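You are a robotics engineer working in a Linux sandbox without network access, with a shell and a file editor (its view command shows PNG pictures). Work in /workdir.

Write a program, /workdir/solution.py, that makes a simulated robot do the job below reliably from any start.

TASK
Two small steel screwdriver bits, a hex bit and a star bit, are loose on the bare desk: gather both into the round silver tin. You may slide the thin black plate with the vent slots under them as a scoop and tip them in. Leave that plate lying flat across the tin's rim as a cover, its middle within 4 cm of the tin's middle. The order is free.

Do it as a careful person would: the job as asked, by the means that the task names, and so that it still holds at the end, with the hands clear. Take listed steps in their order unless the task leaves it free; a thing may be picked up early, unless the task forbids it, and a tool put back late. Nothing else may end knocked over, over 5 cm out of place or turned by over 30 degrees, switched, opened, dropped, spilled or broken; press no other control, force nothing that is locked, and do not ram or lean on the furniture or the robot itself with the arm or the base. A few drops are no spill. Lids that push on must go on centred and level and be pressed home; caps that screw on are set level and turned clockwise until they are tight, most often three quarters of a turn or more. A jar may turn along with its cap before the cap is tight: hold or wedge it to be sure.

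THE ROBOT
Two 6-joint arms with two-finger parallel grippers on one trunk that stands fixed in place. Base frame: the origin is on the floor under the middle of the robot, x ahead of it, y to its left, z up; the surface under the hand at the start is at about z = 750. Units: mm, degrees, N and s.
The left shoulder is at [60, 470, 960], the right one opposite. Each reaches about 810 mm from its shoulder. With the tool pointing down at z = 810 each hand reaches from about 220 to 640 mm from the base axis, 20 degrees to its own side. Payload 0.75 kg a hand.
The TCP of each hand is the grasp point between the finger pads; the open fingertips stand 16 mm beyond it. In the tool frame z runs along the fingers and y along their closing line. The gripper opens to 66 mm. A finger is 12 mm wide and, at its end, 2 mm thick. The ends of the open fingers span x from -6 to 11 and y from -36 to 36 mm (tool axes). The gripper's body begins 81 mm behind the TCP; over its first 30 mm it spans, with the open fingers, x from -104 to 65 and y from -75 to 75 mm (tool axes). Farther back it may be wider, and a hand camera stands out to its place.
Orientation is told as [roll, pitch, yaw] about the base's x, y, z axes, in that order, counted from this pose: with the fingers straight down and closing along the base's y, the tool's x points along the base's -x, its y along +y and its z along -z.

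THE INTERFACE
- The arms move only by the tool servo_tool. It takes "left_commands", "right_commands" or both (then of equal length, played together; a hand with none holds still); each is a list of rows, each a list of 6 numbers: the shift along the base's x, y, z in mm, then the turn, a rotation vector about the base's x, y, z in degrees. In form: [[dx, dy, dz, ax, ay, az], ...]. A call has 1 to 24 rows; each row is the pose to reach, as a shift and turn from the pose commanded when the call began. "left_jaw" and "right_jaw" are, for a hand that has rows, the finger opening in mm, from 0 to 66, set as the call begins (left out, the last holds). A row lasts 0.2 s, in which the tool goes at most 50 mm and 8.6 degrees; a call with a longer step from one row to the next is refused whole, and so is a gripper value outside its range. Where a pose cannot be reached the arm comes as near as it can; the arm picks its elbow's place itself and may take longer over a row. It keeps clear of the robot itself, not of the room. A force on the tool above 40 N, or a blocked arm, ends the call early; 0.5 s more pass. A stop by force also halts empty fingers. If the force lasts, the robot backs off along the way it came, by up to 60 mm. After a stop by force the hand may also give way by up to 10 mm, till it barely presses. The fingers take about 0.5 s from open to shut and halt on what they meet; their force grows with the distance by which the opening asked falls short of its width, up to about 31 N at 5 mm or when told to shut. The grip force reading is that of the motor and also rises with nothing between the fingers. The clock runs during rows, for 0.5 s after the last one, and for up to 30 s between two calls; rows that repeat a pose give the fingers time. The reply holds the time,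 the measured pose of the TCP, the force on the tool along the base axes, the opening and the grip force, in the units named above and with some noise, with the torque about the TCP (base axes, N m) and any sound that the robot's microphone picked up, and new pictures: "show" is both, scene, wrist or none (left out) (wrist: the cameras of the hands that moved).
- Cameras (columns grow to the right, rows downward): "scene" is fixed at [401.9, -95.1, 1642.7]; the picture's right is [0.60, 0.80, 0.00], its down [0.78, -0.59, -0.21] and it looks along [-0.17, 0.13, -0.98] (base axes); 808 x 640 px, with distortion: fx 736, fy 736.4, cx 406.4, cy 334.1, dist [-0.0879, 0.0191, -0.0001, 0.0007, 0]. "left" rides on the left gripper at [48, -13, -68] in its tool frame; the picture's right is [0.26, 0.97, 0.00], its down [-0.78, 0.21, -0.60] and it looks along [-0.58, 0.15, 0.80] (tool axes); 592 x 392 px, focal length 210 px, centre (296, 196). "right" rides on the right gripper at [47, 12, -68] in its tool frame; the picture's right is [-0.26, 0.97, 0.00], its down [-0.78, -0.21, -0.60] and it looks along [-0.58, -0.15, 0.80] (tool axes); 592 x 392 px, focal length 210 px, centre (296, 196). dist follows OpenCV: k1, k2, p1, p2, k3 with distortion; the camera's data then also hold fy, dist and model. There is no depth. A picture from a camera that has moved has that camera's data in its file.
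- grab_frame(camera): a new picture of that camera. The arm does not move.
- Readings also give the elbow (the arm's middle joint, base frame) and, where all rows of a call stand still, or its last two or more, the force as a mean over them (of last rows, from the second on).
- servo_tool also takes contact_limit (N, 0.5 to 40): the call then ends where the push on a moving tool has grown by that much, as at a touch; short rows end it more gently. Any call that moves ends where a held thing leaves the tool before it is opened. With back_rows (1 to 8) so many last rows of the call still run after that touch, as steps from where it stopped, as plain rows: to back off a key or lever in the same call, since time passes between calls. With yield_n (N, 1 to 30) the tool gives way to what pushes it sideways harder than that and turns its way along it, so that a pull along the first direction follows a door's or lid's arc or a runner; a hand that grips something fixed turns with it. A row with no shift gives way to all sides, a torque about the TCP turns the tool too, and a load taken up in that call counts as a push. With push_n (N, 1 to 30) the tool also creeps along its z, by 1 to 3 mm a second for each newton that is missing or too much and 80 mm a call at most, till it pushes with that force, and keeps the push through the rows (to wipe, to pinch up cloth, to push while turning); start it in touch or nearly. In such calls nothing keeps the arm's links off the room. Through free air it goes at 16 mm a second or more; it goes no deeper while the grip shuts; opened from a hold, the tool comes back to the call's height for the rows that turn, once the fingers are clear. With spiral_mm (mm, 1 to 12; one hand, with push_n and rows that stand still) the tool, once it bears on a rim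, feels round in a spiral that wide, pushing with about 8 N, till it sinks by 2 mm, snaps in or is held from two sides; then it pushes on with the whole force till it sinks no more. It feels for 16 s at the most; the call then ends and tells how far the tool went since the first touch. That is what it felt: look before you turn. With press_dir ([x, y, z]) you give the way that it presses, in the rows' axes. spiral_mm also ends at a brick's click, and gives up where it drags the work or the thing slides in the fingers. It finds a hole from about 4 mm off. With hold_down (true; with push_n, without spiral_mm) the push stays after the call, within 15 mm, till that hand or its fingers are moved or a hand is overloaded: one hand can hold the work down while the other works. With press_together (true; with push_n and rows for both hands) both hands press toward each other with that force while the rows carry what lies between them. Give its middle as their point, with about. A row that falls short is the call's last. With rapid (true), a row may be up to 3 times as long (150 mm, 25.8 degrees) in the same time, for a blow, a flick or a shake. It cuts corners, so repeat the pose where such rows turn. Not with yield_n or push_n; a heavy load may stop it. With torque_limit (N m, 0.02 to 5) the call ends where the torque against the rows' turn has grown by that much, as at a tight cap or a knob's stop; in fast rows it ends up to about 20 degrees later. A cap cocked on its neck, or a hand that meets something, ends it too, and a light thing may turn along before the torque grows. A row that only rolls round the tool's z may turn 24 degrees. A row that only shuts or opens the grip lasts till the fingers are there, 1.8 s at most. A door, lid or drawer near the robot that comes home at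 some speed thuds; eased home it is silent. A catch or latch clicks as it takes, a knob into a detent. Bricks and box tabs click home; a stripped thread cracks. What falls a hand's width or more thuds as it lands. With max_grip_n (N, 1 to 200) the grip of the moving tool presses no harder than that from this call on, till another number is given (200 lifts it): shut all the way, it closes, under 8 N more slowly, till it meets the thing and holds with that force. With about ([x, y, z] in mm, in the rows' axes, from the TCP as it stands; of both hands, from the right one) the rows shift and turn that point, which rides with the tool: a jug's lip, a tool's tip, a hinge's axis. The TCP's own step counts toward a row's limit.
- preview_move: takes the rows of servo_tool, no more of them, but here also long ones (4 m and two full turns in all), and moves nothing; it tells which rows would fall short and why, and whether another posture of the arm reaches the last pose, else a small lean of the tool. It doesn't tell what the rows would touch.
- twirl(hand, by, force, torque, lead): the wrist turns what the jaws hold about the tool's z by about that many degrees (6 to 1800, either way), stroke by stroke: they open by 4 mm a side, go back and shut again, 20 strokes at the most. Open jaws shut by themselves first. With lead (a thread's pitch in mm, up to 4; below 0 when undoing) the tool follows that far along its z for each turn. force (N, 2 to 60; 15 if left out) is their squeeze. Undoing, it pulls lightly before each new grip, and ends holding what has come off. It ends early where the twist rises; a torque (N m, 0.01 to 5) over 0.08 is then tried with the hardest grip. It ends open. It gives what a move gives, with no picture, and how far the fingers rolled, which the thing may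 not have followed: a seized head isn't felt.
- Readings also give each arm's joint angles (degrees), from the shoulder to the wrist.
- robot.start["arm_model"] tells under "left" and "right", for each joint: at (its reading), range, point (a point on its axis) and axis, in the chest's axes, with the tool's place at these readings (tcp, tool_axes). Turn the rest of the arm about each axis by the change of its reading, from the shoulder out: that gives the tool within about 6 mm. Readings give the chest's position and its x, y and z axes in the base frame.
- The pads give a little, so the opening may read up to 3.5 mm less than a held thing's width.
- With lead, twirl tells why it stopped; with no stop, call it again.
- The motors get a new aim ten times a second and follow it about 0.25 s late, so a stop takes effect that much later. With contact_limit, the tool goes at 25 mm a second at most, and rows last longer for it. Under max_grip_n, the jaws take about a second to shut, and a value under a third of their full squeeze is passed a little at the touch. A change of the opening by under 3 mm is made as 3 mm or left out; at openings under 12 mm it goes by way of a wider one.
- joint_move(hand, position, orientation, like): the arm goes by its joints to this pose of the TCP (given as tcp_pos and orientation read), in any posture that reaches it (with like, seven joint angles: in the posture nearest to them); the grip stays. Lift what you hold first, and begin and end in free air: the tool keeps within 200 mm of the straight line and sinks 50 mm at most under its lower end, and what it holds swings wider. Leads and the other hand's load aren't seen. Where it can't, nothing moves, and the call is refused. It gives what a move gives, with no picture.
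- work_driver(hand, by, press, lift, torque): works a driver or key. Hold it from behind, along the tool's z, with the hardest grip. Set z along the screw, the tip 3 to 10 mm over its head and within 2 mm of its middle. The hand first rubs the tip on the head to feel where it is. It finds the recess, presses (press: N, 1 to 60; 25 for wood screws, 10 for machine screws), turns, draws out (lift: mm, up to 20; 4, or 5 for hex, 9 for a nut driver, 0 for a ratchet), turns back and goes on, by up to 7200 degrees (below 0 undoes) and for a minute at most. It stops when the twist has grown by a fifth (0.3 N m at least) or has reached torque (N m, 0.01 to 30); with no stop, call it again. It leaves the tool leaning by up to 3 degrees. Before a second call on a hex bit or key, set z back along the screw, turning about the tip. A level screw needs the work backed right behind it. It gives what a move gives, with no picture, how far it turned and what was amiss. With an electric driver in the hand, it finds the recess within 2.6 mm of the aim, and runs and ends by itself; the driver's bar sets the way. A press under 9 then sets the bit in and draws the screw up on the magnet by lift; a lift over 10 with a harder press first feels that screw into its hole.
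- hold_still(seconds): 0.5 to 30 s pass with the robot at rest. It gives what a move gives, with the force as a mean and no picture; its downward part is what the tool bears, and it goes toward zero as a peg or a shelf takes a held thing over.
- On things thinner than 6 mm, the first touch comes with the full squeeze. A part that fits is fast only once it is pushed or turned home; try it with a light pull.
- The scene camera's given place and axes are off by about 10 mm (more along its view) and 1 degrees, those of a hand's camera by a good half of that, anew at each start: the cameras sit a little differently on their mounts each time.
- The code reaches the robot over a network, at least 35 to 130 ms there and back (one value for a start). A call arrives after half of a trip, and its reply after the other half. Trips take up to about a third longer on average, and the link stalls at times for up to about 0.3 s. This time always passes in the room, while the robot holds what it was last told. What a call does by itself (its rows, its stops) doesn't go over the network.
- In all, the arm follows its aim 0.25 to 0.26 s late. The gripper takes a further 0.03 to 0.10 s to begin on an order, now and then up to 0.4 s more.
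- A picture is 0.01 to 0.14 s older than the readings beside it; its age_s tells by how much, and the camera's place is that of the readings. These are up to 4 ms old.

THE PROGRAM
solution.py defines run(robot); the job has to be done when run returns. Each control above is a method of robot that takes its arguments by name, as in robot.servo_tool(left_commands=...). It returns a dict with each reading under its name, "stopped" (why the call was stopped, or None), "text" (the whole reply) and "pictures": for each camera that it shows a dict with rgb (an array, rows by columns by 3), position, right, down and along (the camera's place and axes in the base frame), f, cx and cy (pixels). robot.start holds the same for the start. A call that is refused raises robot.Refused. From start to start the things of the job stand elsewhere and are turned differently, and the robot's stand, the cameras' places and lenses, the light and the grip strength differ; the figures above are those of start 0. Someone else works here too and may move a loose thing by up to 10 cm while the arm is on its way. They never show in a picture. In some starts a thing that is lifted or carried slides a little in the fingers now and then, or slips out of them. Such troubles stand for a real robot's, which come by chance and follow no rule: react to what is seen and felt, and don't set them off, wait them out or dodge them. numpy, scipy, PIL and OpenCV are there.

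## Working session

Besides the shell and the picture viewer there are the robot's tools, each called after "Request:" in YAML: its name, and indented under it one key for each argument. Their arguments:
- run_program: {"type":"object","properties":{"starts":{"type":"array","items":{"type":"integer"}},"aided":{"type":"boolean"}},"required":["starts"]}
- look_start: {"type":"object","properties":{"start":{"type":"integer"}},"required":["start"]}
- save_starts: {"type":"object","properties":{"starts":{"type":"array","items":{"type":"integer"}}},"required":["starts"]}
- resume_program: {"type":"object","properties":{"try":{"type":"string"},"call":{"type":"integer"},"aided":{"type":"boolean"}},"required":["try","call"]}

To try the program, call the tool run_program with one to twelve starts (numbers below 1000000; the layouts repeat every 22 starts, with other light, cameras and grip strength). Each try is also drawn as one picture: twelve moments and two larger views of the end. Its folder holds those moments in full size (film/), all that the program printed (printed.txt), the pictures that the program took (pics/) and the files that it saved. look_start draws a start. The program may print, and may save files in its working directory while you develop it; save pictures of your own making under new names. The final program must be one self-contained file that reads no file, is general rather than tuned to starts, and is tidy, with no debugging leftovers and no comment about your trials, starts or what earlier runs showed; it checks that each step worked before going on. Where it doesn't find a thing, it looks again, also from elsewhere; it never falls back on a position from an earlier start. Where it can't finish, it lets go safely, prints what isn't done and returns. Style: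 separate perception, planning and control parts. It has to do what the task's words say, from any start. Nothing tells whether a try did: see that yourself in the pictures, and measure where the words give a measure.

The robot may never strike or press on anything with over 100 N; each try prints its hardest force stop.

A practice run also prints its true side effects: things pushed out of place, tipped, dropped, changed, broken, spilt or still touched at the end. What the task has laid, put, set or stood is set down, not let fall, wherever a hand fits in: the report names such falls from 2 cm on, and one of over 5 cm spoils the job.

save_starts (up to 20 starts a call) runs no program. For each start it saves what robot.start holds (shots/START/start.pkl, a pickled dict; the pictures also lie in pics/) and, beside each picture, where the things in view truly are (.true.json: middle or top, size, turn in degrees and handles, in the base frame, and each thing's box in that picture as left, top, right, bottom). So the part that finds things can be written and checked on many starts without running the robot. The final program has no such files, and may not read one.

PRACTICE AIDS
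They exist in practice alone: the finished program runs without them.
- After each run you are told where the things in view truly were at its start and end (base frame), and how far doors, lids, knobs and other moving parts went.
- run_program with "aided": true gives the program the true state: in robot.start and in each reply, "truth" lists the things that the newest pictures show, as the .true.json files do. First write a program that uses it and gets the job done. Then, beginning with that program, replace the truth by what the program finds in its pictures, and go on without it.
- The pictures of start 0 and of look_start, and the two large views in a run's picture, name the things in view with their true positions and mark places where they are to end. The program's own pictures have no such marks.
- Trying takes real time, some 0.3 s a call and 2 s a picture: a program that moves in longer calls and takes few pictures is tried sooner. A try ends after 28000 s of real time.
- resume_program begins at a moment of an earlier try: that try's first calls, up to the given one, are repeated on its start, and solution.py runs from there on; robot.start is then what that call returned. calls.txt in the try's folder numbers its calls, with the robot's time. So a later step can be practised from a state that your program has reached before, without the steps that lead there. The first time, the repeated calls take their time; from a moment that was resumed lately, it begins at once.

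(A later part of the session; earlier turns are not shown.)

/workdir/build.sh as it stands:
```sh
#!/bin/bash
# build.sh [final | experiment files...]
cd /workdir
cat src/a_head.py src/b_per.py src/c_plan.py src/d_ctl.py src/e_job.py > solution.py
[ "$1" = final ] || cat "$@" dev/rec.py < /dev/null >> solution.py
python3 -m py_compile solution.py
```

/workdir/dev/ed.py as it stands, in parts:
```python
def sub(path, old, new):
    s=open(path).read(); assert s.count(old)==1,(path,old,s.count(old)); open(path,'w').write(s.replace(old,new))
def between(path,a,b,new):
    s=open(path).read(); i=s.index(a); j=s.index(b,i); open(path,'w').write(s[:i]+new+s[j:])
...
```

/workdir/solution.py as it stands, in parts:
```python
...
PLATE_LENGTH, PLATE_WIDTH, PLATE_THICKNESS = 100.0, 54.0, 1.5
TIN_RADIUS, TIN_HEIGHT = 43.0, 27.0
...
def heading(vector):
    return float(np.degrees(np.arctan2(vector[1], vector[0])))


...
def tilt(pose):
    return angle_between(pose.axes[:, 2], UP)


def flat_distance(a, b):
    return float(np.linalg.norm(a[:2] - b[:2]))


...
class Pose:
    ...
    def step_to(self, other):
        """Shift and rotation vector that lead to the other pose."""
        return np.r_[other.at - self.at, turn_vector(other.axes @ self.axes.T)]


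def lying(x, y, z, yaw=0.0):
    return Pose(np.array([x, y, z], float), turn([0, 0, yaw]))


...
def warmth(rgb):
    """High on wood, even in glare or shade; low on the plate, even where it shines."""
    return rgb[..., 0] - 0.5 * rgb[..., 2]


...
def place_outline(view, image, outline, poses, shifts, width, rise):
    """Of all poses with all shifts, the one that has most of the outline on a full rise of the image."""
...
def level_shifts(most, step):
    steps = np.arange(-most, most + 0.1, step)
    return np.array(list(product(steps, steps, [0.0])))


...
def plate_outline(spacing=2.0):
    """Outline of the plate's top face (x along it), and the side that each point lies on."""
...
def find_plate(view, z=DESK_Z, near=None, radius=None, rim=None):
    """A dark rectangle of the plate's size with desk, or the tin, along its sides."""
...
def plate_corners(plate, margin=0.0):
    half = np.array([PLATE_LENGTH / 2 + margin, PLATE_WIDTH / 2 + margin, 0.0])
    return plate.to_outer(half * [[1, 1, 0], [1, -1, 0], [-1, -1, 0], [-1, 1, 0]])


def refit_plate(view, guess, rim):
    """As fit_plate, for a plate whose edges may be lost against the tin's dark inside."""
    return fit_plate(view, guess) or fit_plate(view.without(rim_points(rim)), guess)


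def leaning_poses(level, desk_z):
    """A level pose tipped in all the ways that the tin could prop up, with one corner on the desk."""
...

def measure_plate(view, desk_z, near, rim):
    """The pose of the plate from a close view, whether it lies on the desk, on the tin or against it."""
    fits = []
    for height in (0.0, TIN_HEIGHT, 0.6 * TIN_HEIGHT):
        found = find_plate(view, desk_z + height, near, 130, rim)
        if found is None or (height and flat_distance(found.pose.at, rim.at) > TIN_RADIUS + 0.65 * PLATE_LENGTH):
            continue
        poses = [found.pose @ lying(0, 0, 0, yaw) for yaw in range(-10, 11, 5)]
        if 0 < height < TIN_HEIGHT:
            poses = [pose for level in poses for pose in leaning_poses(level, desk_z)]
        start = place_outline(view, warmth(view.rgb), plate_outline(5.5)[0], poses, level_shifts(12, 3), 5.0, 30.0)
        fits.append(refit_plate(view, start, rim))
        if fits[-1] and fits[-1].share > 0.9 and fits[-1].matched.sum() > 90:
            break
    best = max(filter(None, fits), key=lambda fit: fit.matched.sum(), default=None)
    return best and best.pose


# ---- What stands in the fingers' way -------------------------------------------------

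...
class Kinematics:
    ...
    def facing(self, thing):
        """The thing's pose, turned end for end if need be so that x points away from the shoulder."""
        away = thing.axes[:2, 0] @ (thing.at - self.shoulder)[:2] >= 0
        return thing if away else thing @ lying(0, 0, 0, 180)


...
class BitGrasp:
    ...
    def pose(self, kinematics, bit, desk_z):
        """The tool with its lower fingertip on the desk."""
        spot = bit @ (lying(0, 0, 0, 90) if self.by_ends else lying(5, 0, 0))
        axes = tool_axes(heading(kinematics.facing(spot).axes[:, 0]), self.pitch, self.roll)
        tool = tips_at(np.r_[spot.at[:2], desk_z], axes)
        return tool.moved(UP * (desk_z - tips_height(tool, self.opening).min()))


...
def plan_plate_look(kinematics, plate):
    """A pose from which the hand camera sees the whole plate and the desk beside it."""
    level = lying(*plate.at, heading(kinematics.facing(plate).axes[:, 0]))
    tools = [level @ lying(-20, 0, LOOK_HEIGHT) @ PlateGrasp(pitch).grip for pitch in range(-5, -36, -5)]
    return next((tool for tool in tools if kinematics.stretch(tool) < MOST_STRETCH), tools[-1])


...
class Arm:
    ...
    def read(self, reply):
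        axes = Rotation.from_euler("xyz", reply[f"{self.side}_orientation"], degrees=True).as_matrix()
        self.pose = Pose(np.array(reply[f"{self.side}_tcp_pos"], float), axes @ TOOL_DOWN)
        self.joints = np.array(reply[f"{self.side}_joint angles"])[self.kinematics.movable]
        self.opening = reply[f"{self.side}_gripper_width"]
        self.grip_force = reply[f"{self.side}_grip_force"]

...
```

```bash
cd /workdir; sed -n 250,290p src/b_per.py; cat src/c_plan.py; cat src/d_ctl.py
```

```text
@dataclass
class Sighting:
    pose: Pose
    score: float


# ---- The bits ------------------------------------------------------------------------

def find_bits(view, desk_z=DESK_Z, near=None, radius=None):
    """Short steel-coloured bars with bare desk all round them, the clearest first."""
    top = TopView(view, desk_z + BIT_WIDTH / 2, 1.0, near, radius)
    ground = cv2.medianBlur(top.filled().astype(np.uint8), 21).astype(np.float32)
    gain = (top.rgb[..., 0] + 1) / (ground[..., 0] + 1)
    steel = (top.rgb[..., 2] - ground[..., 2] * np.minimum(gain, 1.1)) / (ground[..., 0] + 10)
    bare = (ramp(np.abs(yellowness(top.rgb) - yellowness(ground)), 0.10, 0.05)
            * ramp(gain, 0.4, 0.6) * ramp(top.rgb[..., 1] / (top.rgb[..., 0] + 1), 0.55, 0.64)
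            * ramp(yellowness(ground), 0.03, 0.06) * ramp(ground[..., 0], 45, 70))
    steel = np.clip(steel, -0.1, 0.4) * ramp(gain, 0.45, 0.7)
    best, best_yaw = np.zeros(gain.shape, np.float32), np.zeros(gain.shape)
    for yaw in np.arange(0, 180, 10.0):
        along, across = top.kernel_grid(24, yaw)
        core = ramp(np.abs(across), 2.2, 1.0)
        halves = [top.average(steel, core * (np.abs(along - s * 7) < 6.5), 0.0) for s in (-1, 1)]
        bands = [(np.abs(along - s * 20) < 2.5) & (np.abs(across) < 3) for s in (-1, 1)]
        bands += [(np.abs(across - s * 6) < 1.6) & (np.abs(along) < 18) for s in (-1, 1)]
        around = np.min([top.average(bare, band, 0.6) for band in bands], axis=0)
        score = (np.minimum(*halves) + 0.25 * np.maximum(*halves)) * ramp(around, 0.45, 0.85)
        best_yaw[score > best] = yaw
        best = np.maximum(best, score).astype(np.float32)
    found = []
    for row, column in top.peaks(best, 0.06, 8, 12):
        pose = centre_on_bar(top, steel, lying(*top.point(row, column), best_yaw[row, column]))
        if (pose is not None and stands_alone(view, pose, best[row, column])
                and all(flat_distance(pose.at, other.pose.at) > 6 for other in found)):
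            found.append(Sighting(pose, float(best[row, column])))
    return found


def nearest_bit(view, desk_z, near, radius):
    """The pose of the clearest bit within some distance of a point, from a close view."""
    found = [bit for bit in find_bits(view, desk_z, near, radius + 30) if flat_distance(bit.pose.at, near) < radius]
# ======================================================================================
# Planning
# ======================================================================================

MOST_STRETCH = 0.945     # share of its full span to which an arm is stretched
TRAVEL_HEIGHT = 70.0     # of an empty hand
LOOK_HEIGHT = 55.0       # of the fingertips over what the hand camera is to measure
CARRY_HEIGHT = 43.0      # just over the rim, so that nothing can fall far
RELEASE_HEIGHT = 8.0     # just over what already lies in the tin
LEANING = 9.0            # a tilt that the errors of the readings do not explain
# Lowest corners of the gripper's body and of its camera (tool axes).
BODY_CORNERS = np.array([[x, y, -81.0] for x in (-104, 65) for y in (-75, 75)] + [[60.0, 0.0, -58.0]])


class Kinematics:
    """One arm's joints, from the robot's arm model."""

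    def __init__(self, model, chest):
        self.movable = [j for j, axis in enumerate(model["axis"]) if any(axis)]
        self.rest = np.array(model["at"])[self.movable]
        self.points = chest.to_outer(np.array(model["point"])[self.movable])
        self.axes = np.array(model["axis"])[self.movable] @ chest.axes.T
        self.tcp = chest.to_outer(model["tcp"])
        self.shoulder, elbow, wrist = self.points[[1, 2, 4]]
        self.span = np.linalg.norm(elbow - self.shoulder) + np.linalg.norm(wrist - elbow)
        self.hand_length = np.linalg.norm(self.tcp - wrist)

    def jacobian(self, joints):
        """Shift and turn of the tool for one degree of each joint."""
        frame, axes, points = lying(0, 0, 0), [], []
        for axis, point, angle in zip(self.axes, self.points, joints - self.rest):
            axes.append(frame.axes @ axis)
            points.append(frame.to_outer(point))
            rotation = turn(axis * angle)
            frame = frame @ Pose(point - rotation @ point, rotation)
        levers = frame.to_outer(self.tcp) - np.array(points)
        return np.c_[np.radians(np.cross(axes, levers)), axes].T

    def stretch(self, tool):
        return np.linalg.norm(tool.at - self.hand_length * tool.axes[:, 2] - self.shoulder) / self.span

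    def reaches(self, tool, spare=0.0):
        """Whether the arm gets to a pose and to the room above it."""
        return max(self.stretch(tool), self.stretch(tool.moved(55 * UP))) < MOST_STRETCH - spare

    def outward(self, point):
        """The heading from the shoulder to a point."""
        return heading(point - self.shoulder)

    def facing(self, thing):
        """The thing's pose, turned end for end if need be so that x points away from the shoulder."""
        away = thing.axes[:2, 0] @ (thing.at - self.shoulder)[:2] >= 0
        return thing if away else thing @ lying(0, 0, 0, 180)


def tips_at(point, axes, depth=BIT_WIDTH):
    """The tool pose that has the middle of the fingertips' lowest few millimetres at a point."""
    corners = TIP_CORNERS @ axes.T
    lowest = corners[:, 2].min()
    weights = np.clip(depth - (corners[:, 2] - lowest), 0.3, None)
    return Pose(point - np.r_[np.average(corners[:, :2], 0, weights), lowest], axes)


def tips_height(tool, opening=0.0):
    """Height of the lowest corner of each fingertip."""
    return tool.to_outer(on_both_fingers(TIP_CORNERS, opening))[:, 2].reshape(2, 2).min(1)


def clears_desk(tool, desk_z):
    """Whether the gripper's body stays above all that lies on the desk."""
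    return tool.to_outer(BODY_CORNERS)[:, 2].min() > desk_z + CLUTTER_HEIGHT + 3


def finger_gap(tool, opening, obstacles):
    """The least gap between the tapering fingers and some points; below 0 where they would meet."""
    x, y, z = tool.to_inner(obstacles).T
    back = np.maximum(16 - z, 0)
    return np.max([np.abs(y) - opening / 2 - 2.2 - 0.48 * back, x - 8.2 - 0.2 * back, -x - 1.5 - 0.36 * back,
                   z - 16], axis=0).min()


@dataclass
class BitGrasp:
    """A pinch across a bit's thick half or, where a finger has no room beside it, by its two ends."""
    by_ends: bool
    pitch: float
    roll: float
    spare: float
    cost: float = 0.0

    @property
    def width(self):
        return BIT_LENGTH if self.by_ends else BIT_WIDTH

    @property
    def opening(self):
        return self.width + self.spare

    def pose(self, kinematics, bit, desk_z):
        """The tool with its lower fingertip on the desk."""
        spot = bit @ (lying(0, 0, 0, 90) if self.by_ends else lying(5, 0, 0))
        axes = tool_axes(heading(kinematics.facing(spot).axes[:, 0]), self.pitch, self.roll)
        tool = tips_at(np.r_[spot.at[:2], desk_z], axes)
        return tool.moved(UP * (desk_z - tips_height(tool, self.opening).min()))


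def plan_bit_grasps(kinematics, bit, desk_z, obstacles):
    """The grasps that are in reach; those come first that are upright, wide and clear of all else."""
    pitches = (4, -6, -16, -26, 14, 24)
    grasps = [BitGrasp(False, *way) for way in product(pitches, (0, 5, -5, 10, -10, 15, -15), (16, 12, 9))]
    grasps += [BitGrasp(True, pitch, 0, 12) for pitch in pitches]
    usable = []
    for grasp in grasps:
        tool = grasp.pose(kinematics, bit, desk_z)
        if kinematics.reaches(tool) and clears_desk(tool, desk_z):
            grasp.cost = (0.15 * abs(grasp.pitch - 4) + 0.03 * abs(grasp.roll) * grasp.opening
                          + 0.3 * (16 - grasp.spare) + 9.0 * grasp.by_ends + 3.0 * kinematics.stretch(tool)
                          + 2.0 * max(0.0, 4 - finger_gap(tool, grasp.opening, obstacles)))
            usable.append(grasp)
    return sorted(usable, key=lambda grasp: grasp.cost)


def over_tin_floor(rim, axes, aside):
    """The tool in the tin, with the fingers well clear of its wall."""
    shift = (aside * axes[:, 1] + 10 * axes[:, 2]) * [1, 1, 0]
    return tips_at(rim.at + shift + (RELEASE_HEIGHT - TIN_HEIGHT) * UP, axes)


def plan_tin_visit(kinematics, rim, axes):
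    """Tool axes that reach into the tin: the given ones if they do, else the most upright."""
    options = [axes] + [tool_axes(kinematics.outward(rim.at), pitch) for pitch in range(0, -41, -5)]
    return next((axes for axes in options if kinematics.reaches(over_tin_floor(rim, axes, 0))), None)


def plan_tin_look(kinematics, mount, rim):
    """A pose from which the hand camera sees the whole tin, just short of the fingertips."""
    for pitch in range(0, -41, -5):
        tool = tips_at(rim.at + (TRAVEL_HEIGHT - TIN_HEIGHT) * UP, tool_axes(kinematics.outward(rim.at), pitch))
        camera = tool @ mount
        ray = camera.axes @ [0.0, -0.33, 1.0]
        tool = tool.moved(rim.at - camera.at - ray * (rim.at[2] - camera.at[2]) / ray[2])
        if kinematics.stretch(tool) < MOST_STRETCH:
            break
    return tool


@dataclass
class PlateGrasp:
    """A pinch across the plate's long edges, some way from its middle."""
    pitch: float
    along: float = 0.0
    cost: float = 0.0

    @property
    def grip(self):
        """The tool's pose in the plate's frame, with the fingertips level with its underside."""
        return tips_at(np.array([self.along, 0, -PLATE_THICKNESS]), tool_axes(0, self.pitch), PLATE_THICKNESS)


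def plate_laid_at(kinematics, point):
    """The plate lying flat on a point, lengthwise away from the shoulder."""
    return lying(*(point + PLATE_THICKNESS * UP), kinematics.outward(point))


def plan_plate_grasp(kinematics, plate, rim):
    """The grasp nearest to upright and central that reaches both the plate and the tin, or None."""
    plate, laid, usable = kinematics.facing(plate), plate_laid_at(kinematics, rim.at), []
    for grasp in (PlateGrasp(*way) for way in product(range(5, -41, -5), range(-30, 31, 10))):
        tools = plate @ grasp.grip, laid @ grasp.grip
        if all(kinematics.reaches(tool) and clears_desk(tool, rim.at[2] - TIN_HEIGHT) for tool in tools):
            grasp.cost = (0.2 * abs(grasp.pitch + 10) + 0.4 * abs(grasp.along)
                          + 2.0 * (not all(kinematics.reaches(tool, 0.02) for tool in tools)))
            if plate.at[2] > rim.at[2] - 0.75 * TIN_HEIGHT:
                grasp.cost += 2.0 * max(0.0, 2 - finger_gap(tools[0], JAW_OPEN, tin_wall(rim)))
            usable.append(grasp)
    return min(usable, key=lambda grasp: grasp.cost, default=None)


def plan_plate_look(kinematics, plate):
    """A pose from which the hand camera sees the whole plate and the desk beside it."""
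    level = lying(*plate.at, heading(kinematics.facing(plate).axes[:, 0]))
    tools = [level @ lying(-20, 0, LOOK_HEIGHT) @ PlateGrasp(pitch).grip for pitch in range(-5, -36, -5)]
    return next((tool for tool in tools if kinematics.stretch(tool) < MOST_STRETCH), tools[-1])


def low_spot(plate):
    """A point on the plate: its middle, or one near its lower edge if it leans."""
    downhill = -plate.axes[2, :2] * (tilt(plate) > LEANING)
    return plate.to_outer([*(np.clip(5 * downhill, -1, 1) * [PLATE_LENGTH / 2 - 16, PLATE_WIDTH / 2 - 12]), 0])


def rests_in_tin(plate, rim):
    """Whether the plate has no foot on the desk."""
    return flat_distance(low_spot(plate), rim.at) < TIN_RADIUS


def plan_plate_shift(kinematics, plate, grip, obstacles):
    """The shortest slide that leaves the plate flat with room for both fingers; None if none is needed."""
    if tilt(plate) < LEANING and finger_gap(plate @ grip, JAW_OPEN, obstacles) > 1:
        return None
    flat = lying(*plate.at[:2], obstacles[:, 2].min() + PLATE_THICKNESS, heading(plate.axes[:, 0]))
    costs = {}
    for x, y in product(range(-75, 76, 5), repeat=2):
        moved = flat.moved([x, y, 0])
        if kinematics.reaches(moved @ grip):
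            room = (np.abs(moved.to_inner(obstacles)[:, :2]) - [PLATE_LENGTH / 2, PLATE_WIDTH / 2]).max(1).min()
            lack = max(0.0, 9 - finger_gap(moved @ grip, JAW_OPEN, obstacles)) + 2 * max(0.0, 8 - room)
            costs[x, y] = np.hypot(x, y) + 6 * lack
    best = min(costs, key=costs.get, default=(0, 0))
    return np.array([*best, 0.0]) if any(best) else None


def covers(plate, rim):
    """Whether the plate lies flat on the rim, near its middle."""
    return flat_distance(plate.at, rim.at) < 15 and tilt(plate) < LEANING and abs(plate.at[2] - rim.at[2]) < 8


# ======================================================================================
# Control
# ======================================================================================

# Half the band (degrees) that each joint's command crosses before friction lets the joint follow,
# and the least turn for which that is worth doing. The shoulder's band and droop grow with the reach.
JOINT_BAND = np.array([0.09, 1.1, 0.36, 0.17, 0.22, 0.2])
JOINT_STEP = np.array([0.04, 0.08, 0.1, 0.12, 0.12, 0.15])
SHOULDER_DROOP, USUAL_REACH = 1.7, 500.0
MOST_ROWS = 22


class StepFailed(Exception):
    """A step did not work; the job looks at the desk again and goes on from what it sees."""


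@dataclass
class Load:
    taken_at: Pose
    width: float


class Arm:
    """Moves one arm and looks through its camera. Poses are in the frame of its readings."""

    def __init__(self, robot, side):
        self.robot, self.side = robot, side
        start = robot.start
        chest = Pose(np.array(start["chest position"]), np.array(start["chest axes"]).T)
        self.kinematics = Kinematics(start["arm_model"][side], chest)
        self.play = np.zeros(6)          # where each joint's command stands in its band, -1 to 1
        self.load = None
        self.desk_z = DESK_Z             # the desk's height as this arm reads it
        self.read(start)
        self.nominal_mount = self.pose.inverse() @ camera_pose(start["pictures"][side])
        self.mounts = []
        self.calibrate(start["pictures"][side])

    def read(self, reply):
        axes = Rotation.from_euler("xyz", reply[f"{self.side}_orientation"], degrees=True).as_matrix()
        self.pose = Pose(np.array(reply[f"{self.side}_tcp_pos"], float), axes @ TOOL_DOWN)
        self.joints = np.array(reply[f"{self.side}_joint angles"])[self.kinematics.movable]
        self.opening = reply[f"{self.side}_gripper_width"]
        self.grip_force = reply[f"{self.side}_grip_force"]

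    # ---- Seeing

    def calibrate(self, picture):
        mount = locate_camera(picture, self.nominal_mount, self.opening)
        if mount is not None:
            self.mounts.append(self.nominal_mount.step_to(mount))

    def look(self):
        picture = self.robot.grab_frame(camera=self.side)["pictures"][self.side]
        if self.opening > JAW_OPEN - 2 and len(self.mounts) < 5:
            self.calibrate(picture)
        change = np.median(self.mounts, axis=0) if self.mounts else np.zeros(6)
        view = View(picture, self.pose @ self.nominal_mount.moved(change[:3], change[3:]))
        return view.without_fingers(self.pose, self.opening)

    # ---- Moving

    def send(self, rows, jaw=None):
        order = {f"{self.side}_commands": np.round(rows, 3).tolist()}
        if jaw is not None:
            order[f"{self.side}_jaw"] = float(jaw)
        reply = self.robot.servo_tool(**order)
        self.read(reply)
        if reply["stopped"]:
            raise StepFailed(f"the {self.side} arm was stopped: {reply['stopped']}")

    def lead(self, jacobian, play):
        """How far the commanded pose must lie from the wanted one."""
        angles = JOINT_BAND * play
        angles[1] = (angles[1] - SHOULDER_DROOP) * np.degrees(np.linalg.norm(jacobian[:2, 0])) / USUAL_REACH
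        return jacobian @ angles

    def move(self, target, pace=22.0, jaw=None):
        """Go straight to a pose; each joint's command leads by its friction band and its droop."""
        step = self.pose.step_to(target)
        count = int(np.ceil(max(np.linalg.norm(step[:3]) / pace, np.linalg.norm(step[3:]) / 4.5, 1)))
        if count > MOST_ROWS:
            self.move(self.pose.moved(step[:3] / 2, step[3:] / 2), pace, jaw)
            return self.move(target, pace)
        travel, play, rows = np.zeros(6), self.play, []
        jacobian = self.kinematics.jacobian(self.joints)
        first = self.lead(jacobian, play)
        for row in range(1, count + 1):
            advance = np.linalg.solve(jacobian, step / count)
            travel += advance
            play = np.clip(play + advance / JOINT_STEP, -1, 1)
            jacobian = self.kinematics.jacobian(self.joints + travel)
            lead, done = self.lead(jacobian, play), step * row / count
            rotation = turn(lead[3:]) @ turn(done[3:]) @ turn(-first[3:])
            rows.append(np.r_[done[:3] + lead[:3] - first[:3], turn_vector(rotation)])
        self.send(rows + rows[-1:], jaw)
        self.reckon_play(play, travel, np.linalg.solve(jacobian, self.pose.step_to(target)))

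    def reckon_play(self, play, travel, missed):
        """A joint that followed its command is at the edge of its band; one that fell short may be within it."""
        followed = (np.abs(play) == 1) & (play * (travel - missed) > JOINT_STEP)
        self.play = np.where(followed, play, np.clip(play + missed / JOINT_BAND, -1, 1))

    def settle(self, target, within=1.5, degrees=1.0, **options):
        """Move to a pose and correct till the readings agree with it."""
        for _ in range(4):
            self.move(target, **options)
            step = self.pose.step_to(target)
            if np.linalg.norm(step[:3]) < within and np.linalg.norm(step[3:]) < degrees:
                return
            if np.linalg.norm(step[:3]) > 20:
                break
        if np.linalg.norm(step[:3]) > 10:
            raise StepFailed(f"the {self.side} arm does not reach its goal")

    def height(self):
        """Of the lower fingertip over the desk."""
        return tips_height(self.pose, self.opening).min() - self.desk_z

    def rise(self, height):
        """Go straight up till the fingertips are this high over the desk."""
        if height - self.height() > 3:
            self.settle(self.pose.moved((height - self.height()) * UP), within=4.0, degrees=3.0, pace=10)

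    def carry(self, target):
        """Go level to over a pose, in short legs so that the height is kept."""
        self.rise(CARRY_HEIGHT)
        target = target.moved(UP * (self.desk_z + CARRY_HEIGHT - tips_height(target, self.opening).min()))
        start, step = self.pose, self.pose.step_to(target)
        leg = 1 / max(np.linalg.norm(step[:3]) / 60, np.linalg.norm(step[3:]) / 25, 1e-3)
        for share in np.arange(leg / 4, 1 - leg / 4, leg):
            self.move(start.moved(step[:3] * share, step[3:] * share), pace=15)
        self.settle(target, within=3.0, degrees=1.5, pace=15)

    def touch_down(self, target, beyond):
        """Sink through a pose in short steps till something holds the hand up; False if nothing does."""
        if self.pose.at[2] > target.at[2] + 7:
            self.move(target.moved(4 * UP), pace=6)
        heights = [self.pose.at[2]]
        while heights[-1] > target.at[2] - beyond:
            self.move(self.pose.moved(-2.5 * UP))
            heights.append(self.pose.at[2])
            if len(heights) > 2 and heights[-3] - heights[-1] < 1.6:
                return True
        return False

    def ease(self):
        """Take back the part of the command with which touch_down presses."""
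        self.send(np.tile([0, 0, 4.0, 0, 0, 0], (2, 1)))

    def slide(self, shift):
        """Move sideways, bearing down on what the fingertips rest on."""
        start, legs = self.pose, int(np.ceil(np.linalg.norm(shift) / 8))
        for leg in range(1, legs + 1):
            self.move(start.moved(shift * leg / legs - (0.5 if leg > 1 else 2.0) * UP), pace=4)

    def park(self):
        """Go up and aside, out of the scene camera's view of the work."""
        shoulder = self.kinematics.shoulder
        target = Pose(np.array([shoulder[0] + 170, 0.83 * shoulder[1], DESK_Z + 270]), tool_axes(0))
        if np.linalg.norm(target.at - self.pose.at) > 30:
            self.rise(TRAVEL_HEIGHT)
            self.move(target, jaw=JAW_OPEN)

    def approach(self, target):
        """Come with open fingers, above all things, to a pose over the desk."""
        if flat_distance(self.pose.at, target.at) > 60:
            self.rise(TRAVEL_HEIGHT)
            self.move(target.moved(30 * UP), jaw=JAW_OPEN)
        self.settle(target, within=4.0, degrees=2.0, jaw=JAW_OPEN)

    # ---- Gripping

    def set_jaw(self, opening):
        self.send(np.zeros((4, 6)), opening)

    def grip(self, width):
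        """Close on a thing of this width; whether it is between the fingers."""
        self.load = Load(self.pose, width)
        self.set_jaw(max(width - 7, 0))
        return self.is_holding()

    def is_holding(self):
        return self.load is not None and -3.4 < self.opening - self.load.width < 3 and self.grip_force > 4

    def let_go(self):
        """Open far enough to free the load, and go up."""
        self.set_jaw(min(self.load.width + 11, JAW_OPEN))
        self.load = None
        self.rise(TRAVEL_HEIGHT)

    def put_back(self):
        """Set down where it was taken whatever is still held."""
        if self.is_holding():
            if flat_distance(self.pose.at, self.load.taken_at.at) > 10:
                self.carry(self.load.taken_at)
            self.touch_down(self.load.taken_at, 10)
        if self.load is not None:
            self.let_go()
```

```bash
cd /workdir; cat src/e_job.py; cat dev/rec.py; cat dev/lib.py; cat dev/ed.py; cat tr.sh; ls dev runs
```

```text
# ======================================================================================
# The job
# ======================================================================================

MOST_TRIES = 12          # for the bits, and again for the plate
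MOST_SLIDES = 5
SEARCH_PLACES = [(x, y) for y in (-60, -190, 60, 190) for x in (380, 500)]


class Job:
    def __init__(self, robot):
        self.robot = robot
        self.arms = [Arm(robot, side) for side in ("left", "right")]
        self.rim = None                  # of the tin, as last seen
        self.ruled_out = []              # places where a close look showed no bit
        self.released = 0                # bits let go inside the tin
        self.counted = 0                 # bits last seen inside the tin
        self.misses = 0                  # grasps of a bit that have failed in a row
        self.coverer = None              # the arm that has measured the tin for laying the plate
        self.slides = 0                  # times that the plate was slid into the open
        self.doubted = False             # the glimpse of the tin past the held plate is heeded only once
        self.roll_trim = 0.0             # of the tool on the plate, after a finger rode over its edge

    # ---- Finding things

    def clear_for(self, arm):
        for other in self.arms:
            if other is not arm:
                other.park()
        return arm

    def overview(self):
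        self.clear_for(None)
        return View(self.robot.grab_frame(camera="scene")["pictures"]["scene"])

    def hand_views(self):
        """Views from the hands over all parts of the desk."""
        for x, y in SEARCH_PLACES:
            arm = self.clear_for(self.arms[y < 0])
            arm.approach(Pose(np.array([x, y, DESK_Z + 130]), tool_axes(0)))
            yield arm.look()

    def search(self, find, overview, name):
        found = find(overview) or next(filter(None, map(find, self.hand_views())), None)
        if found is None:
            raise StepFailed(f"the {name} is nowhere to be seen")
        return found.pose

    def loose_bit(self, view):
        """The likeliest bit on the desk that no close look has ruled out."""
        bits = [bit for bit in find_bits(view) if flat_distance(bit.pose.at, self.rim.at) > TIN_RADIUS
                and all(flat_distance(bit.pose.at, place) > 12 for place in self.ruled_out)]
        return max(bits, key=lambda bit: bit.score / (1 + (flat_distance(bit.pose.at, self.rim.at) / 250) ** 2),
                   default=None)

    def follow_rim(self, arm, view):
        """Measure the tin from over it; gives how far it is from where it was expected."""
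        rim = measure_tin(view, arm.desk_z, self.rim.at)
        if rim is None:
            raise StepFailed("the tin is not where it was seen")
        shift, self.rim = flat_distance(rim.at, self.rim.at), rim
        return shift

    def inspect_tin(self, arm):
        """Look into the tin with an empty hand: measure it and count the bits in it."""
        for _ in range(3):
            arm.approach(plan_tin_look(arm.kinematics, arm.nominal_mount, self.rim))
            view = arm.look()
            if self.follow_rim(arm, view) < 30:
                self.counted = count_bits_in_tin(view, self.rim)
                return
        raise StepFailed("the tin does not stay in place")

    # ---- The bits

    def gather_bits(self):
        """One step toward having all bits in the tin; True once they are."""
        overview = self.overview()
        self.rim = self.search(find_tin, overview, "tin")
        bit = self.loose_bit(overview)
        if bit is None:
            self.inspect_tin(self.clear_for(self.arms[self.rim.at[1] < 0]))
            if max(self.released, self.counted) >= BIT_COUNT:
                return True
            bit = next(filter(None, map(self.loose_bit, self.hand_views())), None)
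        if bit is None:
            self.ruled_out.clear()
            raise StepFailed("a bit is nowhere to be seen")
        arm = self.choose_arm_for_bit(bit.pose)
        self.pick_bit(arm, bit.pose)
        self.put_bit_in_tin(arm)
        self.inspect_tin(arm)
        return min(self.released, self.counted) >= BIT_COUNT

    def choose_arm_for_bit(self, bit):
        costs = {}
        for arm in self.arms:
            grasps = plan_bit_grasps(arm.kinematics, bit, arm.desk_z, tin_wall(self.rim))
            if grasps and plan_tin_visit(arm.kinematics, self.rim, tool_axes(0)) is not None:
                costs[arm] = grasps[0].cost
        if not costs:
            self.ruled_out.append(bit.at)
            raise StepFailed("no arm reaches both the bit and the tin")
        return self.clear_for(min(costs, key=costs.get))

    def choose_grasp(self, arm, bit, obstacles):
        """The best grasp; after a miss, another good one."""
        grasps = plan_bit_grasps(arm.kinematics, bit, arm.desk_z, obstacles)
        if not grasps:
            raise StepFailed("the bit is out of reach")
        return grasps[self.misses % len(grasps)]

    def pick_bit(self, arm, guess):
        kinematics = arm.kinematics
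        grasp = self.choose_grasp(arm, guess, tin_wall(self.rim))
        arm.approach(grasp.pose(kinematics, guess, arm.desk_z).moved(LOOK_HEIGHT * UP))
        view = arm.look()
        bit = nearest_bit(view, arm.desk_z, guess.at, 45)
        if bit is None:
            self.ruled_out.append(guess.at)
            raise StepFailed("no bit lies where one was seen")
        rim = self.rim.moved((bit.at - guess.at) * [1, 1, 0])
        rim = measure_tin(view, arm.desk_z, rim.at) or rim
        plate = measure_plate(view, arm.desk_z, bit.at, rim)
        grasp = self.choose_grasp(arm, bit, find_obstacles(view, arm.desk_z, bit.at, rim, plate))
        for height in (24, 11):
            arm.settle(grasp.pose(kinematics, bit, arm.desk_z).moved(height * UP), within=2.0, pace=12,
                       jaw=grasp.opening)
            bit = nearest_bit(arm.look(), arm.desk_z, bit.at, 12)
            if bit is None:
                raise StepFailed("the bit is no longer where it was")
        self.misses += 1
        if not arm.touch_down(grasp.pose(kinematics, bit, arm.desk_z), 12) or arm.height() > 8:
            raise StepFailed("the fingers did not come down on the desk")
        desk_z = arm.desk_z + arm.height()
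        if not arm.grip(grasp.width):
            raise StepFailed("the fingers missed the bit")
        arm.desk_z, self.misses = desk_z, 0
        self.rim = lying(*rim.at[:2], desk_z + TIN_HEIGHT)

    def put_bit_in_tin(self, arm):
        aside = 0 if arm.load.width > BIT_WIDTH else 10 * (-1) ** self.released
        for _ in range(4):
            axes = plan_tin_visit(arm.kinematics, self.rim, arm.pose.axes)
            if axes is None:
                raise StepFailed("the tin is out of reach")
            arm.carry(over_tin_floor(self.rim, axes, aside))
            if self.follow_rim(arm, arm.look()) < 8:
                break
        else:
            raise StepFailed("the tin does not stay in place")
        arm.settle(over_tin_floor(self.rim, axes, aside), within=3.0, degrees=2.0, pace=8)
        if not arm.is_holding():
            raise StepFailed("the bit has slipped out")
        arm.let_go()
        self.released += 1

    # ---- The plate

    def cover_tin(self):
        """One try at laying the plate on the tin; True once it is seen lying there."""
        overview = self.overview()
        plate = self.search(find_plate, overview, "plate")
        if self.coverer is None or flat_distance(plate.at, self.rim.at) > TIN_RADIUS + PLATE_LENGTH / 2:
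            self.rim = self.search(find_tin, overview, "tin")
            arm, self.coverer = self.choose_arm_for_plate(plate), None
            self.inspect_tin(arm)
            self.coverer = arm
        arm = self.coverer
        view, plate = self.inspect_plate(arm, plate)
        if covers(plate, self.rim):
            return True
        if not rests_in_tin(plate, self.rim):
            plate = self.make_room(arm, view, plate)
        self.lay_plate(arm, self.pick_plate(arm, plate))
        _, plate = self.inspect_plate(arm, plate_laid_at(arm.kinematics, self.rim.at))
        if not covers(plate, self.rim):
            raise StepFailed("the plate does not lie flat on the rim")
        return True

    def choose_arm_for_plate(self, plate):
        grasps = {arm: plan_plate_grasp(arm.kinematics, plate, self.rim) for arm in self.arms}
        able = [arm for arm in self.arms if grasps[arm] is not None]
        if not able:
            raise StepFailed("no arm reaches both the plate and the tin")
        return self.clear_for(min(able, key=lambda arm: grasps[arm].cost))

    def choose_grip(self, arm, plate):
        grasp = plan_plate_grasp(arm.kinematics, plate, self.rim)
        if grasp is None:
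            self.coverer = None
            raise StepFailed("the plate is out of reach")
        return grasp.grip

    def inspect_plate(self, arm, expected):
        """Look from right over the plate; gives the view and the plate's pose."""
        for _ in range(4):
            arm.approach(plan_plate_look(arm.kinematics, expected))
            view = arm.look()
            plate = measure_plate(view, arm.desk_z, expected.at, self.rim)
            if plate is None:
                raise StepFailed("the plate is not where it was seen")
            if flat_distance(plate.at, expected.at) < 16:
                return view, arm.kinematics.facing(plate)
            expected = plate
        raise StepFailed("the plate does not stay in place")

    def follow_plate(self, arm, plate):
        fit = refit_plate(arm.look(), plate, self.rim)
        if fit is None:
            raise StepFailed("the plate is no longer where it was")
        return fit.pose

    def make_room(self, arm, view, plate):
        """Where the plate leans on the tin or has no room beside it, slide it into the open."""
        grip = self.choose_grip(arm, lying(*plate.at[:2], arm.desk_z, heading(plate.axes[:, 0])))
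        obstacles = find_obstacles(view, arm.desk_z, plate.at, self.rim, plate)
        shift = plan_plate_shift(arm.kinematics, plate, grip, obstacles)
        if shift is None or self.slides >= MOST_SLIDES:
            return plate
        axes = turn([0, 0, heading(plate.axes[:, 0])]) @ grip.axes
        arm.settle(tips_at(low_spot(plate) + 22 * UP, axes), within=3.0, pace=12, jaw=14)
        plate = self.follow_plate(arm, plate)
        if not arm.touch_down(tips_at(low_spot(plate) + 3 * UP, axes), 9):
            raise StepFailed("the fingertips do not meet the plate")
        self.slides += 1
        arm.slide(shift)
        arm.rise(LOOK_HEIGHT)
        slid = lying(*(plate.at + shift)[:2], arm.desk_z, heading(plate.axes[:, 0]))
        return self.make_room(arm, *self.inspect_plate(arm, slid))

    def pick_plate(self, arm, plate):
        """Pinch the plate's long edges with both fingertips level; gives its pose in the hand."""
        grip = self.choose_grip(arm, plate).moved(np.zeros(3), [self.roll_trim, 0, 0])
        arm.settle((plate @ grip).moved(20 * UP), within=2.0, degrees=0.6, pace=12)
        for _ in range(4):
            plate = self.follow_plate(arm, plate)
            arm.settle((plate @ grip).moved(6 * UP), within=1.5, degrees=0.4, pace=12)
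            plate = self.follow_plate(arm, plate)
            arm.touch_down(plate @ grip, 4)
            plate = self.follow_plate(arm, plate)
            _, aside, high, roll = grip.step_to(plate.inverse() @ arm.pose)[:4]
            note("grip error", np.array([aside, high, roll]))
            if abs(aside) < 4.5 and (high < -2 or (high < 0.8 and abs(roll) < 0.5)):
                break
            arm.move(arm.pose.moved(12 * UP))
        else:
            raise StepFailed("the fingertips do not come level beside the plate")
        if not arm.grip(PLATE_WIDTH):
            pushed = plate.to_inner(self.follow_plate(arm, plate).at)[1]
            self.roll_trim -= 0.6 * np.sign(pushed)
            raise StepFailed("the fingers missed the plate's edges")
        return arm.pose.inverse() @ self.follow_plate(arm, plate)

    def lay_plate(self, arm, held):
        laid = plate_laid_at(arm.kinematics, self.rim.at)
        if not arm.kinematics.reaches(laid @ held.inverse(), -0.02):
            raise StepFailed("the tin is out of reach")
        drooping = tips_height(arm.pose).min() - plate_corners(arm.pose @ held)[:, 2].min()
        arm.rise(CARRY_HEIGHT + max(drooping - 8, 0))
        arm.carry(laid @ held.inverse())
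        view = arm.look()
        fit = refit_plate(view, arm.pose @ held, self.rim)
        if fit is not None:
            held = arm.pose.inverse() @ fit.pose
        if not self.doubted and tin_has_left(view.without(plate_corners(arm.pose @ held, 1)), self.rim):
            self.doubted = True
            raise StepFailed("the tin is no longer where it was")
        if not arm.touch_down(laid @ held.inverse(), 10):
            raise StepFailed("the plate does not meet the rim")
        arm.ease()
        arm.let_go()

    # ---- The whole

    def persist(self, step):
        """Repeat a step till it reports success; after a mishap, free the hands and start it afresh."""
        for _ in range(MOST_TRIES):
            try:
                if step():
                    return True
            except (StepFailed, self.robot.Refused) as mishap:
                print(f"Trying again: {mishap}.")
                self.free_hands()
        return False

    def free_hands(self):
        for arm in self.arms:
            for _ in range(3):
                try:
                    arm.put_back()
                    arm.rise(TRAVEL_HEIGHT)
                    break
                except (StepFailed, self.robot.Refused) as mishap:
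                    print(f"While letting go: {mishap}.")

    def run(self):
        if not self.persist(self.gather_bits):
            print("Not done: not both bits are in the tin.")
        if self.rim is None or not self.persist(self.cover_tin):
            print("Not done: the plate does not cover the tin.")
        self.persist(self.overview)


def run(robot):
    Job(robot).run()


# ---- development recorder
import pickle as _pickle
np.set_printoptions(precision=1, suppress=True, linewidth=200)
_LOG = []
_OUT = open("trace.txt", "w")
def note(*words):
    print("   #", *words, file=_OUT)
_print = print
def print(*w, **k):
    _print(*w, **k)
    if not k: _print("   #!!", *w, file=_OUT)
class _Rec:
    def __init__(s, r): s._r = r; s.start = r.start; s.Refused = r.Refused; s.n = 0; _LOG.append(dict(r.start, n=0, kind="start"))
    def __getattr__(s, name):
        def f(**k):
            s.n += 1
            o = getattr(s._r, name)(**k)
            _LOG.append(dict(o, n=s.n, kind=name, args=k))
            if name == "grab_frame": print(f"{s.n:3d} picture {k['camera']}", file=_OUT)
            elif name == "servo_tool":
                h = "left" if "left_commands" in k else "right"; r = k[h + "_commands"]
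                print(f"{s.n:3d} {h[0]} t{o['time']:.0f} p{np.array(o[h+'_tcp_pos'])} o{np.array(o[h+'_orientation'])} Fz{o[h+'_wrist_force'][2]} w{o[h+'_gripper_width']} g{o[h+'_grip_force']:.0f} {o['stopped'] or ''} {o.get('sound') or ''}", file=_OUT)
            return o
        return f
_look = Arm.look
def _look2(self, *a, **k):
    v = _look(self, *a, **k); _LOG[-1].update(cam=(v.pose.at, v.pose.axes), tool=(self.pose.at, self.pose.axes), opening=self.opening, desk_z=self.desk_z, side=self.side, mounts=len(self.mounts)); return v
Arm.look = _look2
_move = Arm.move
def _move2(self, target, *a, **k):
    _move(self, target, *a, **k); e = target.step_to(self.pose); _LOG[-1].update(err=e)
    print("        err", e, file=_OUT)
Arm.move = _move2
def _fmt(r):
    if isinstance(r, list): return "[" + "; ".join(_fmt(x) for x in r[:5]) + "]"
    if isinstance(r, Pose): return f"{r.at} y{heading(r.axes[:,0]):.0f}" + (f" n{np.degrees(r.axes[:2,2])}" if r.axes[2,2] < 0.99999 else "")
    if isinstance(r, Sighting): return f"{_fmt(r.pose)} s{r.score:.2f}"
    if isinstance(r, Fit): return f"{_fmt(r.pose)} {r.matched.sum()}/{r.seen.sum()}"
    if isinstance(r, BitGrasp): return f"G(e{int(r.by_ends)} p{r.pitch} r{r.roll} o{r.opening} c{r.cost:.1f})"
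    if isinstance(r, PlateGrasp): return f"P(p{r.pitch} a{r.along} c{r.cost:.1f})"
    return str(r)
def _spy(name, first=False):
    f = globals().get(name)
    if f is None: return
    def g(*a, **k):
        r = f(*a, **k); note(name, _fmt(r[:1] if first else r))
        _LOG[-1].setdefault("spy", []).append((name, _fmt(r), [(x.at, x.axes) if isinstance(x, Pose) else x for x in a if not isinstance(x, (View, Kinematics))]))
        return r
    globals()[name] = g
for _n in "find_bits find_tin fit_rim find_plate measure_plate refit_plate count_bits_in_tin plan_plate_grasp plan_plate_shift tin_has_left covers".split(): _spy(_n)
_spy("plan_bit_grasps", True)
_run = run
def run(robot):
    try: _run(_Rec(robot))
    finally:
        _OUT.close(); _pickle.dump(_LOG, open("log.pkl", "wb"))
import sys,pickle,glob,json,os,time
import numpy as np
exec(''.join(open(f'/workdir/src/{n}.py').read() for n in ('a_head','b_per','c_plan','d_ctl')))
np.set_printoptions(precision=1,suppress=True,linewidth=200)
def load(run):
    run=f'/workdir/runs/{run}' if os.path.isdir(f'/workdir/runs/{run}') else glob.glob(f'/workdir/runs/{run}*')[0]
    return {o['n']:o for o in pickle.load(open(run+'/log.pkl','rb'))}
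def view_of(o):
    if 'cam' not in o: return View(o['pictures']['scene'])
    v=View(o['pictures'][o['side']],Pose(*o['cam'])); return v.without_fingers(Pose(*o['tool']),o['opening'])
def kin_of(L,s):
    st=L[0];return Kinematics(st['arm_model'][s],Pose(np.array(st['chest position']),np.array(st['chest axes']).T))
def u8(a,sc=1):
    a=np.asarray(a,np.float32)
    if a.ndim==2:a=np.dstack([a*255]*3)
    a=a.clip(0,255).astype(np.uint8)[...,::-1].copy()
    return cv2.resize(a,None,fx=sc,fy=sc,interpolation=cv2.INTER_CUBIC if sc>1 else cv2.INTER_AREA) if sc!=1 else a
def sheet(ims,cols,labels=None,path='/tmp/m.png'):
    h=max(i.shape[0] for i in ims);w=max(i.shape[1] for i in ims);out=[]
    for k,i in enumerate(ims):
        c=np.zeros((h+2,w+2,3),np.uint8);c[:i.shape[0],:i.shape[1]]=i
        if labels:cv2.putText(c,str(labels[k]),(3,14),0,0.45,(0,255,255),1)
        out.append(c)
    while len(out)%cols:out.append(out[0]*0)
    cv2.imwrite(path,np.vstack([np.hstack(out[i:i+cols]) for i in range(0,len(out),cols)]))
def truth(s):
    T={}
    for c in ['scene','left','right']:
        for t in json.load(open(f'/workdir/shots/{s}/pics/000_{c}.true.json'))['things']: T.setdefault(t['name'],t)
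    return {k:np.array(T[n]['centre']) if n in T else None for k,n in dict(hex='hex bit',star='star bit',tin='screw tin',plate='memory cover').items()}
def sub(path, old, new):
    s=open(path).read(); assert s.count(old)==1,(path,old,s.count(old)); open(path,'w').write(s.replace(old,new))
def between(path,a,b,new):
    s=open(path).read(); i=s.index(a); j=s.index(b,i); open(path,'w').write(s[:i]+new+s[j:])
A,B,C,D,E=('/workdir/src/'+n for n in ('a_head.py','b_per.py','c_plan.py','d_ctl.py','e_job.py'))
#!/bin/bash
# compact trace: tr.sh run [from] [to] [full]
d=/workdir/runs/$1; [ -d $d ] || d=$(ls -d /workdir/runs/$1* | head -1)
awk -v a=${2:-0} -v b=${3:-9999} '/^ *[0-9]+ /{n=$1} n>=a&&n<=b{ if($1=="err"){sub(/^ *err/," e");printf "%s",$0} else if($1=="#"){printf " %s",$0} else printf "\n%s",$0 } END{print ""}' $d/trace.txt | sed -E 's/\[ +/[/g; s/ +/ /g; s/ \]/]/g; s/\. / /g; s/\.\]/]/g; s/array//g; s/np\.(float|int)(64|32)//g; s/([0-9]\.[0-9]{2})[0-9]+/\1/g; s/(e \[[^ ]+ [^ ]+ [^ ]+) [^]]*\]/\1]/g; s/ g[01] / /; s/ t[0-9]+ / /' | if [ -z "$4" ]; then grep -E 'picture|#|stop|e \[[^ ]+ [^ ]+ -?([6-9]|[0-9]{2})' | cut -c1-260; else cut -c1-260; fi
dev:
an.py
e1.py
e2.py
e3.py
e_move.py
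ed.py
fing.py
finger.npy
lag.py
lag2.py
lag3.py
lag4.py
lib.py
mv.py
pp.py
rec.py
rimtest.py
t1.py
t2.py
xlib.py

runs:
003_start0
004_start0
005_start0
006_start0
007_start0
007_start1
008_start1
009_start1
010_start0
010_start13
010_start21
011_start0
011_start11
011_start13
011_start2
011_start21
011_start9
```

```bash
cd /workdir; cat > /tmp/e.py <<'EOF'
exec(open('dev/ed.py').read())
between(B,'def measure_plate(','# ---- What stands',
'''def can_rest(plate, desk_z, rim):
    """Whether the desk or the tin could bear the plate in this pose."""
    lowest = plate_corners(plate)[:, 2].min() - desk_z
    at_tin = flat_distance(plate.at, rim.at) < TIN_RADIUS + 0.65 * PLATE_LENGTH
    return tilt(plate) < (42 if at_tin else 15) and -18 < lowest < 15 + at_tin * TIN_HEIGHT


def measure_plate(view, desk_z, near, rim):
    """The pose of the plate from a close view, whether it lies on the desk, on the tin or against it."""
    fits = []
    for height in (0.0, TIN_HEIGHT, 0.6 * TIN_HEIGHT):
        found = find_plate(view, desk_z + height, near, 130, rim)
        if found is None or not can_rest(found.pose, desk_z, rim):
            continue
        poses = [found.pose @ lying(0, 0, 0, yaw) for yaw in range(-10, 11, 5)]
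        if 0 < height < TIN_HEIGHT:
            poses = [pose for level in poses for pose in leaning_poses(level, desk_z)]
        start = place_outline(view, warmth(view.rgb), plate_outline(5.5)[0], poses, level_shifts(12, 3), 5.0, 30.0)
        fit = refit_plate(view, start, rim)
        if fit is None or not can_rest(fit.pose, desk_z, rim) or np.abs(start.step_to(fit.pose)).max() > 20:
            continue
        fits.append(fit)
        if fit.share > 0.9 and fit.matched.sum() > 90:
            break
    return max(fits, key=lambda fit: fit.matched.sum()).pose if fits else None


''')
sub(C,'''def plan_plate_look(kinematics, plate):
    """A pose from which the hand camera sees the whole plate and the desk beside it."""
    level = lying(*plate.at, heading(kinematics.facing(plate).axes[:, 0]))
''','''def plan_plate_look(kinematics, plate, rim):
    """A pose from which the hand camera sees the whole plate and the desk beside it."""
    z = rim.at[2] if is_at_tin(plate, rim) else plate.at[2]
    level = lying(*plate.at[:2], z, heading(kinematics.facing(plate).axes[:, 0]))
''')
sub(B,'''def can_rest(plate, desk_z, rim):''','''def is_at_tin(plate, rim):
    """Whether the plate is near enough to the tin to lie on it or against it."""
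    return flat_distance(plate.at, rim.at) < TIN_RADIUS + 0.6 * PLATE_LENGTH


def can_rest(plate, desk_z, rim):''')
sub(B,'''    at_tin = flat_distance(plate.at, rim.at) < TIN_RADIUS + 0.65 * PLATE_LENGTH
''','''    at_tin = is_at_tin(plate, rim)
''')
sub(E,'plan_plate_look(arm.kinematics, expected)','plan_plate_look(arm.kinematics, expected, self.rim)')
sub(E,'''        if self.coverer is None or flat_distance(plate.at, self.rim.at) > TIN_RADIUS + PLATE_LENGTH / 2:''','''        if self.coverer is None or not is_at_tin(plate, self.rim):''')
EOF
python3 /tmp/e.py && ./build.sh && grep -n "is_at_tin" solution.py
```

```text
607:def is_at_tin(plate, rim):
615:    at_tin = is_at_tin(plate, rim)
851:    z = rim.at[2] if is_at_tin(plate, rim) else plate.at[2]
1253:        if self.coverer is None or not is_at_tin(plate, self.rim):
```

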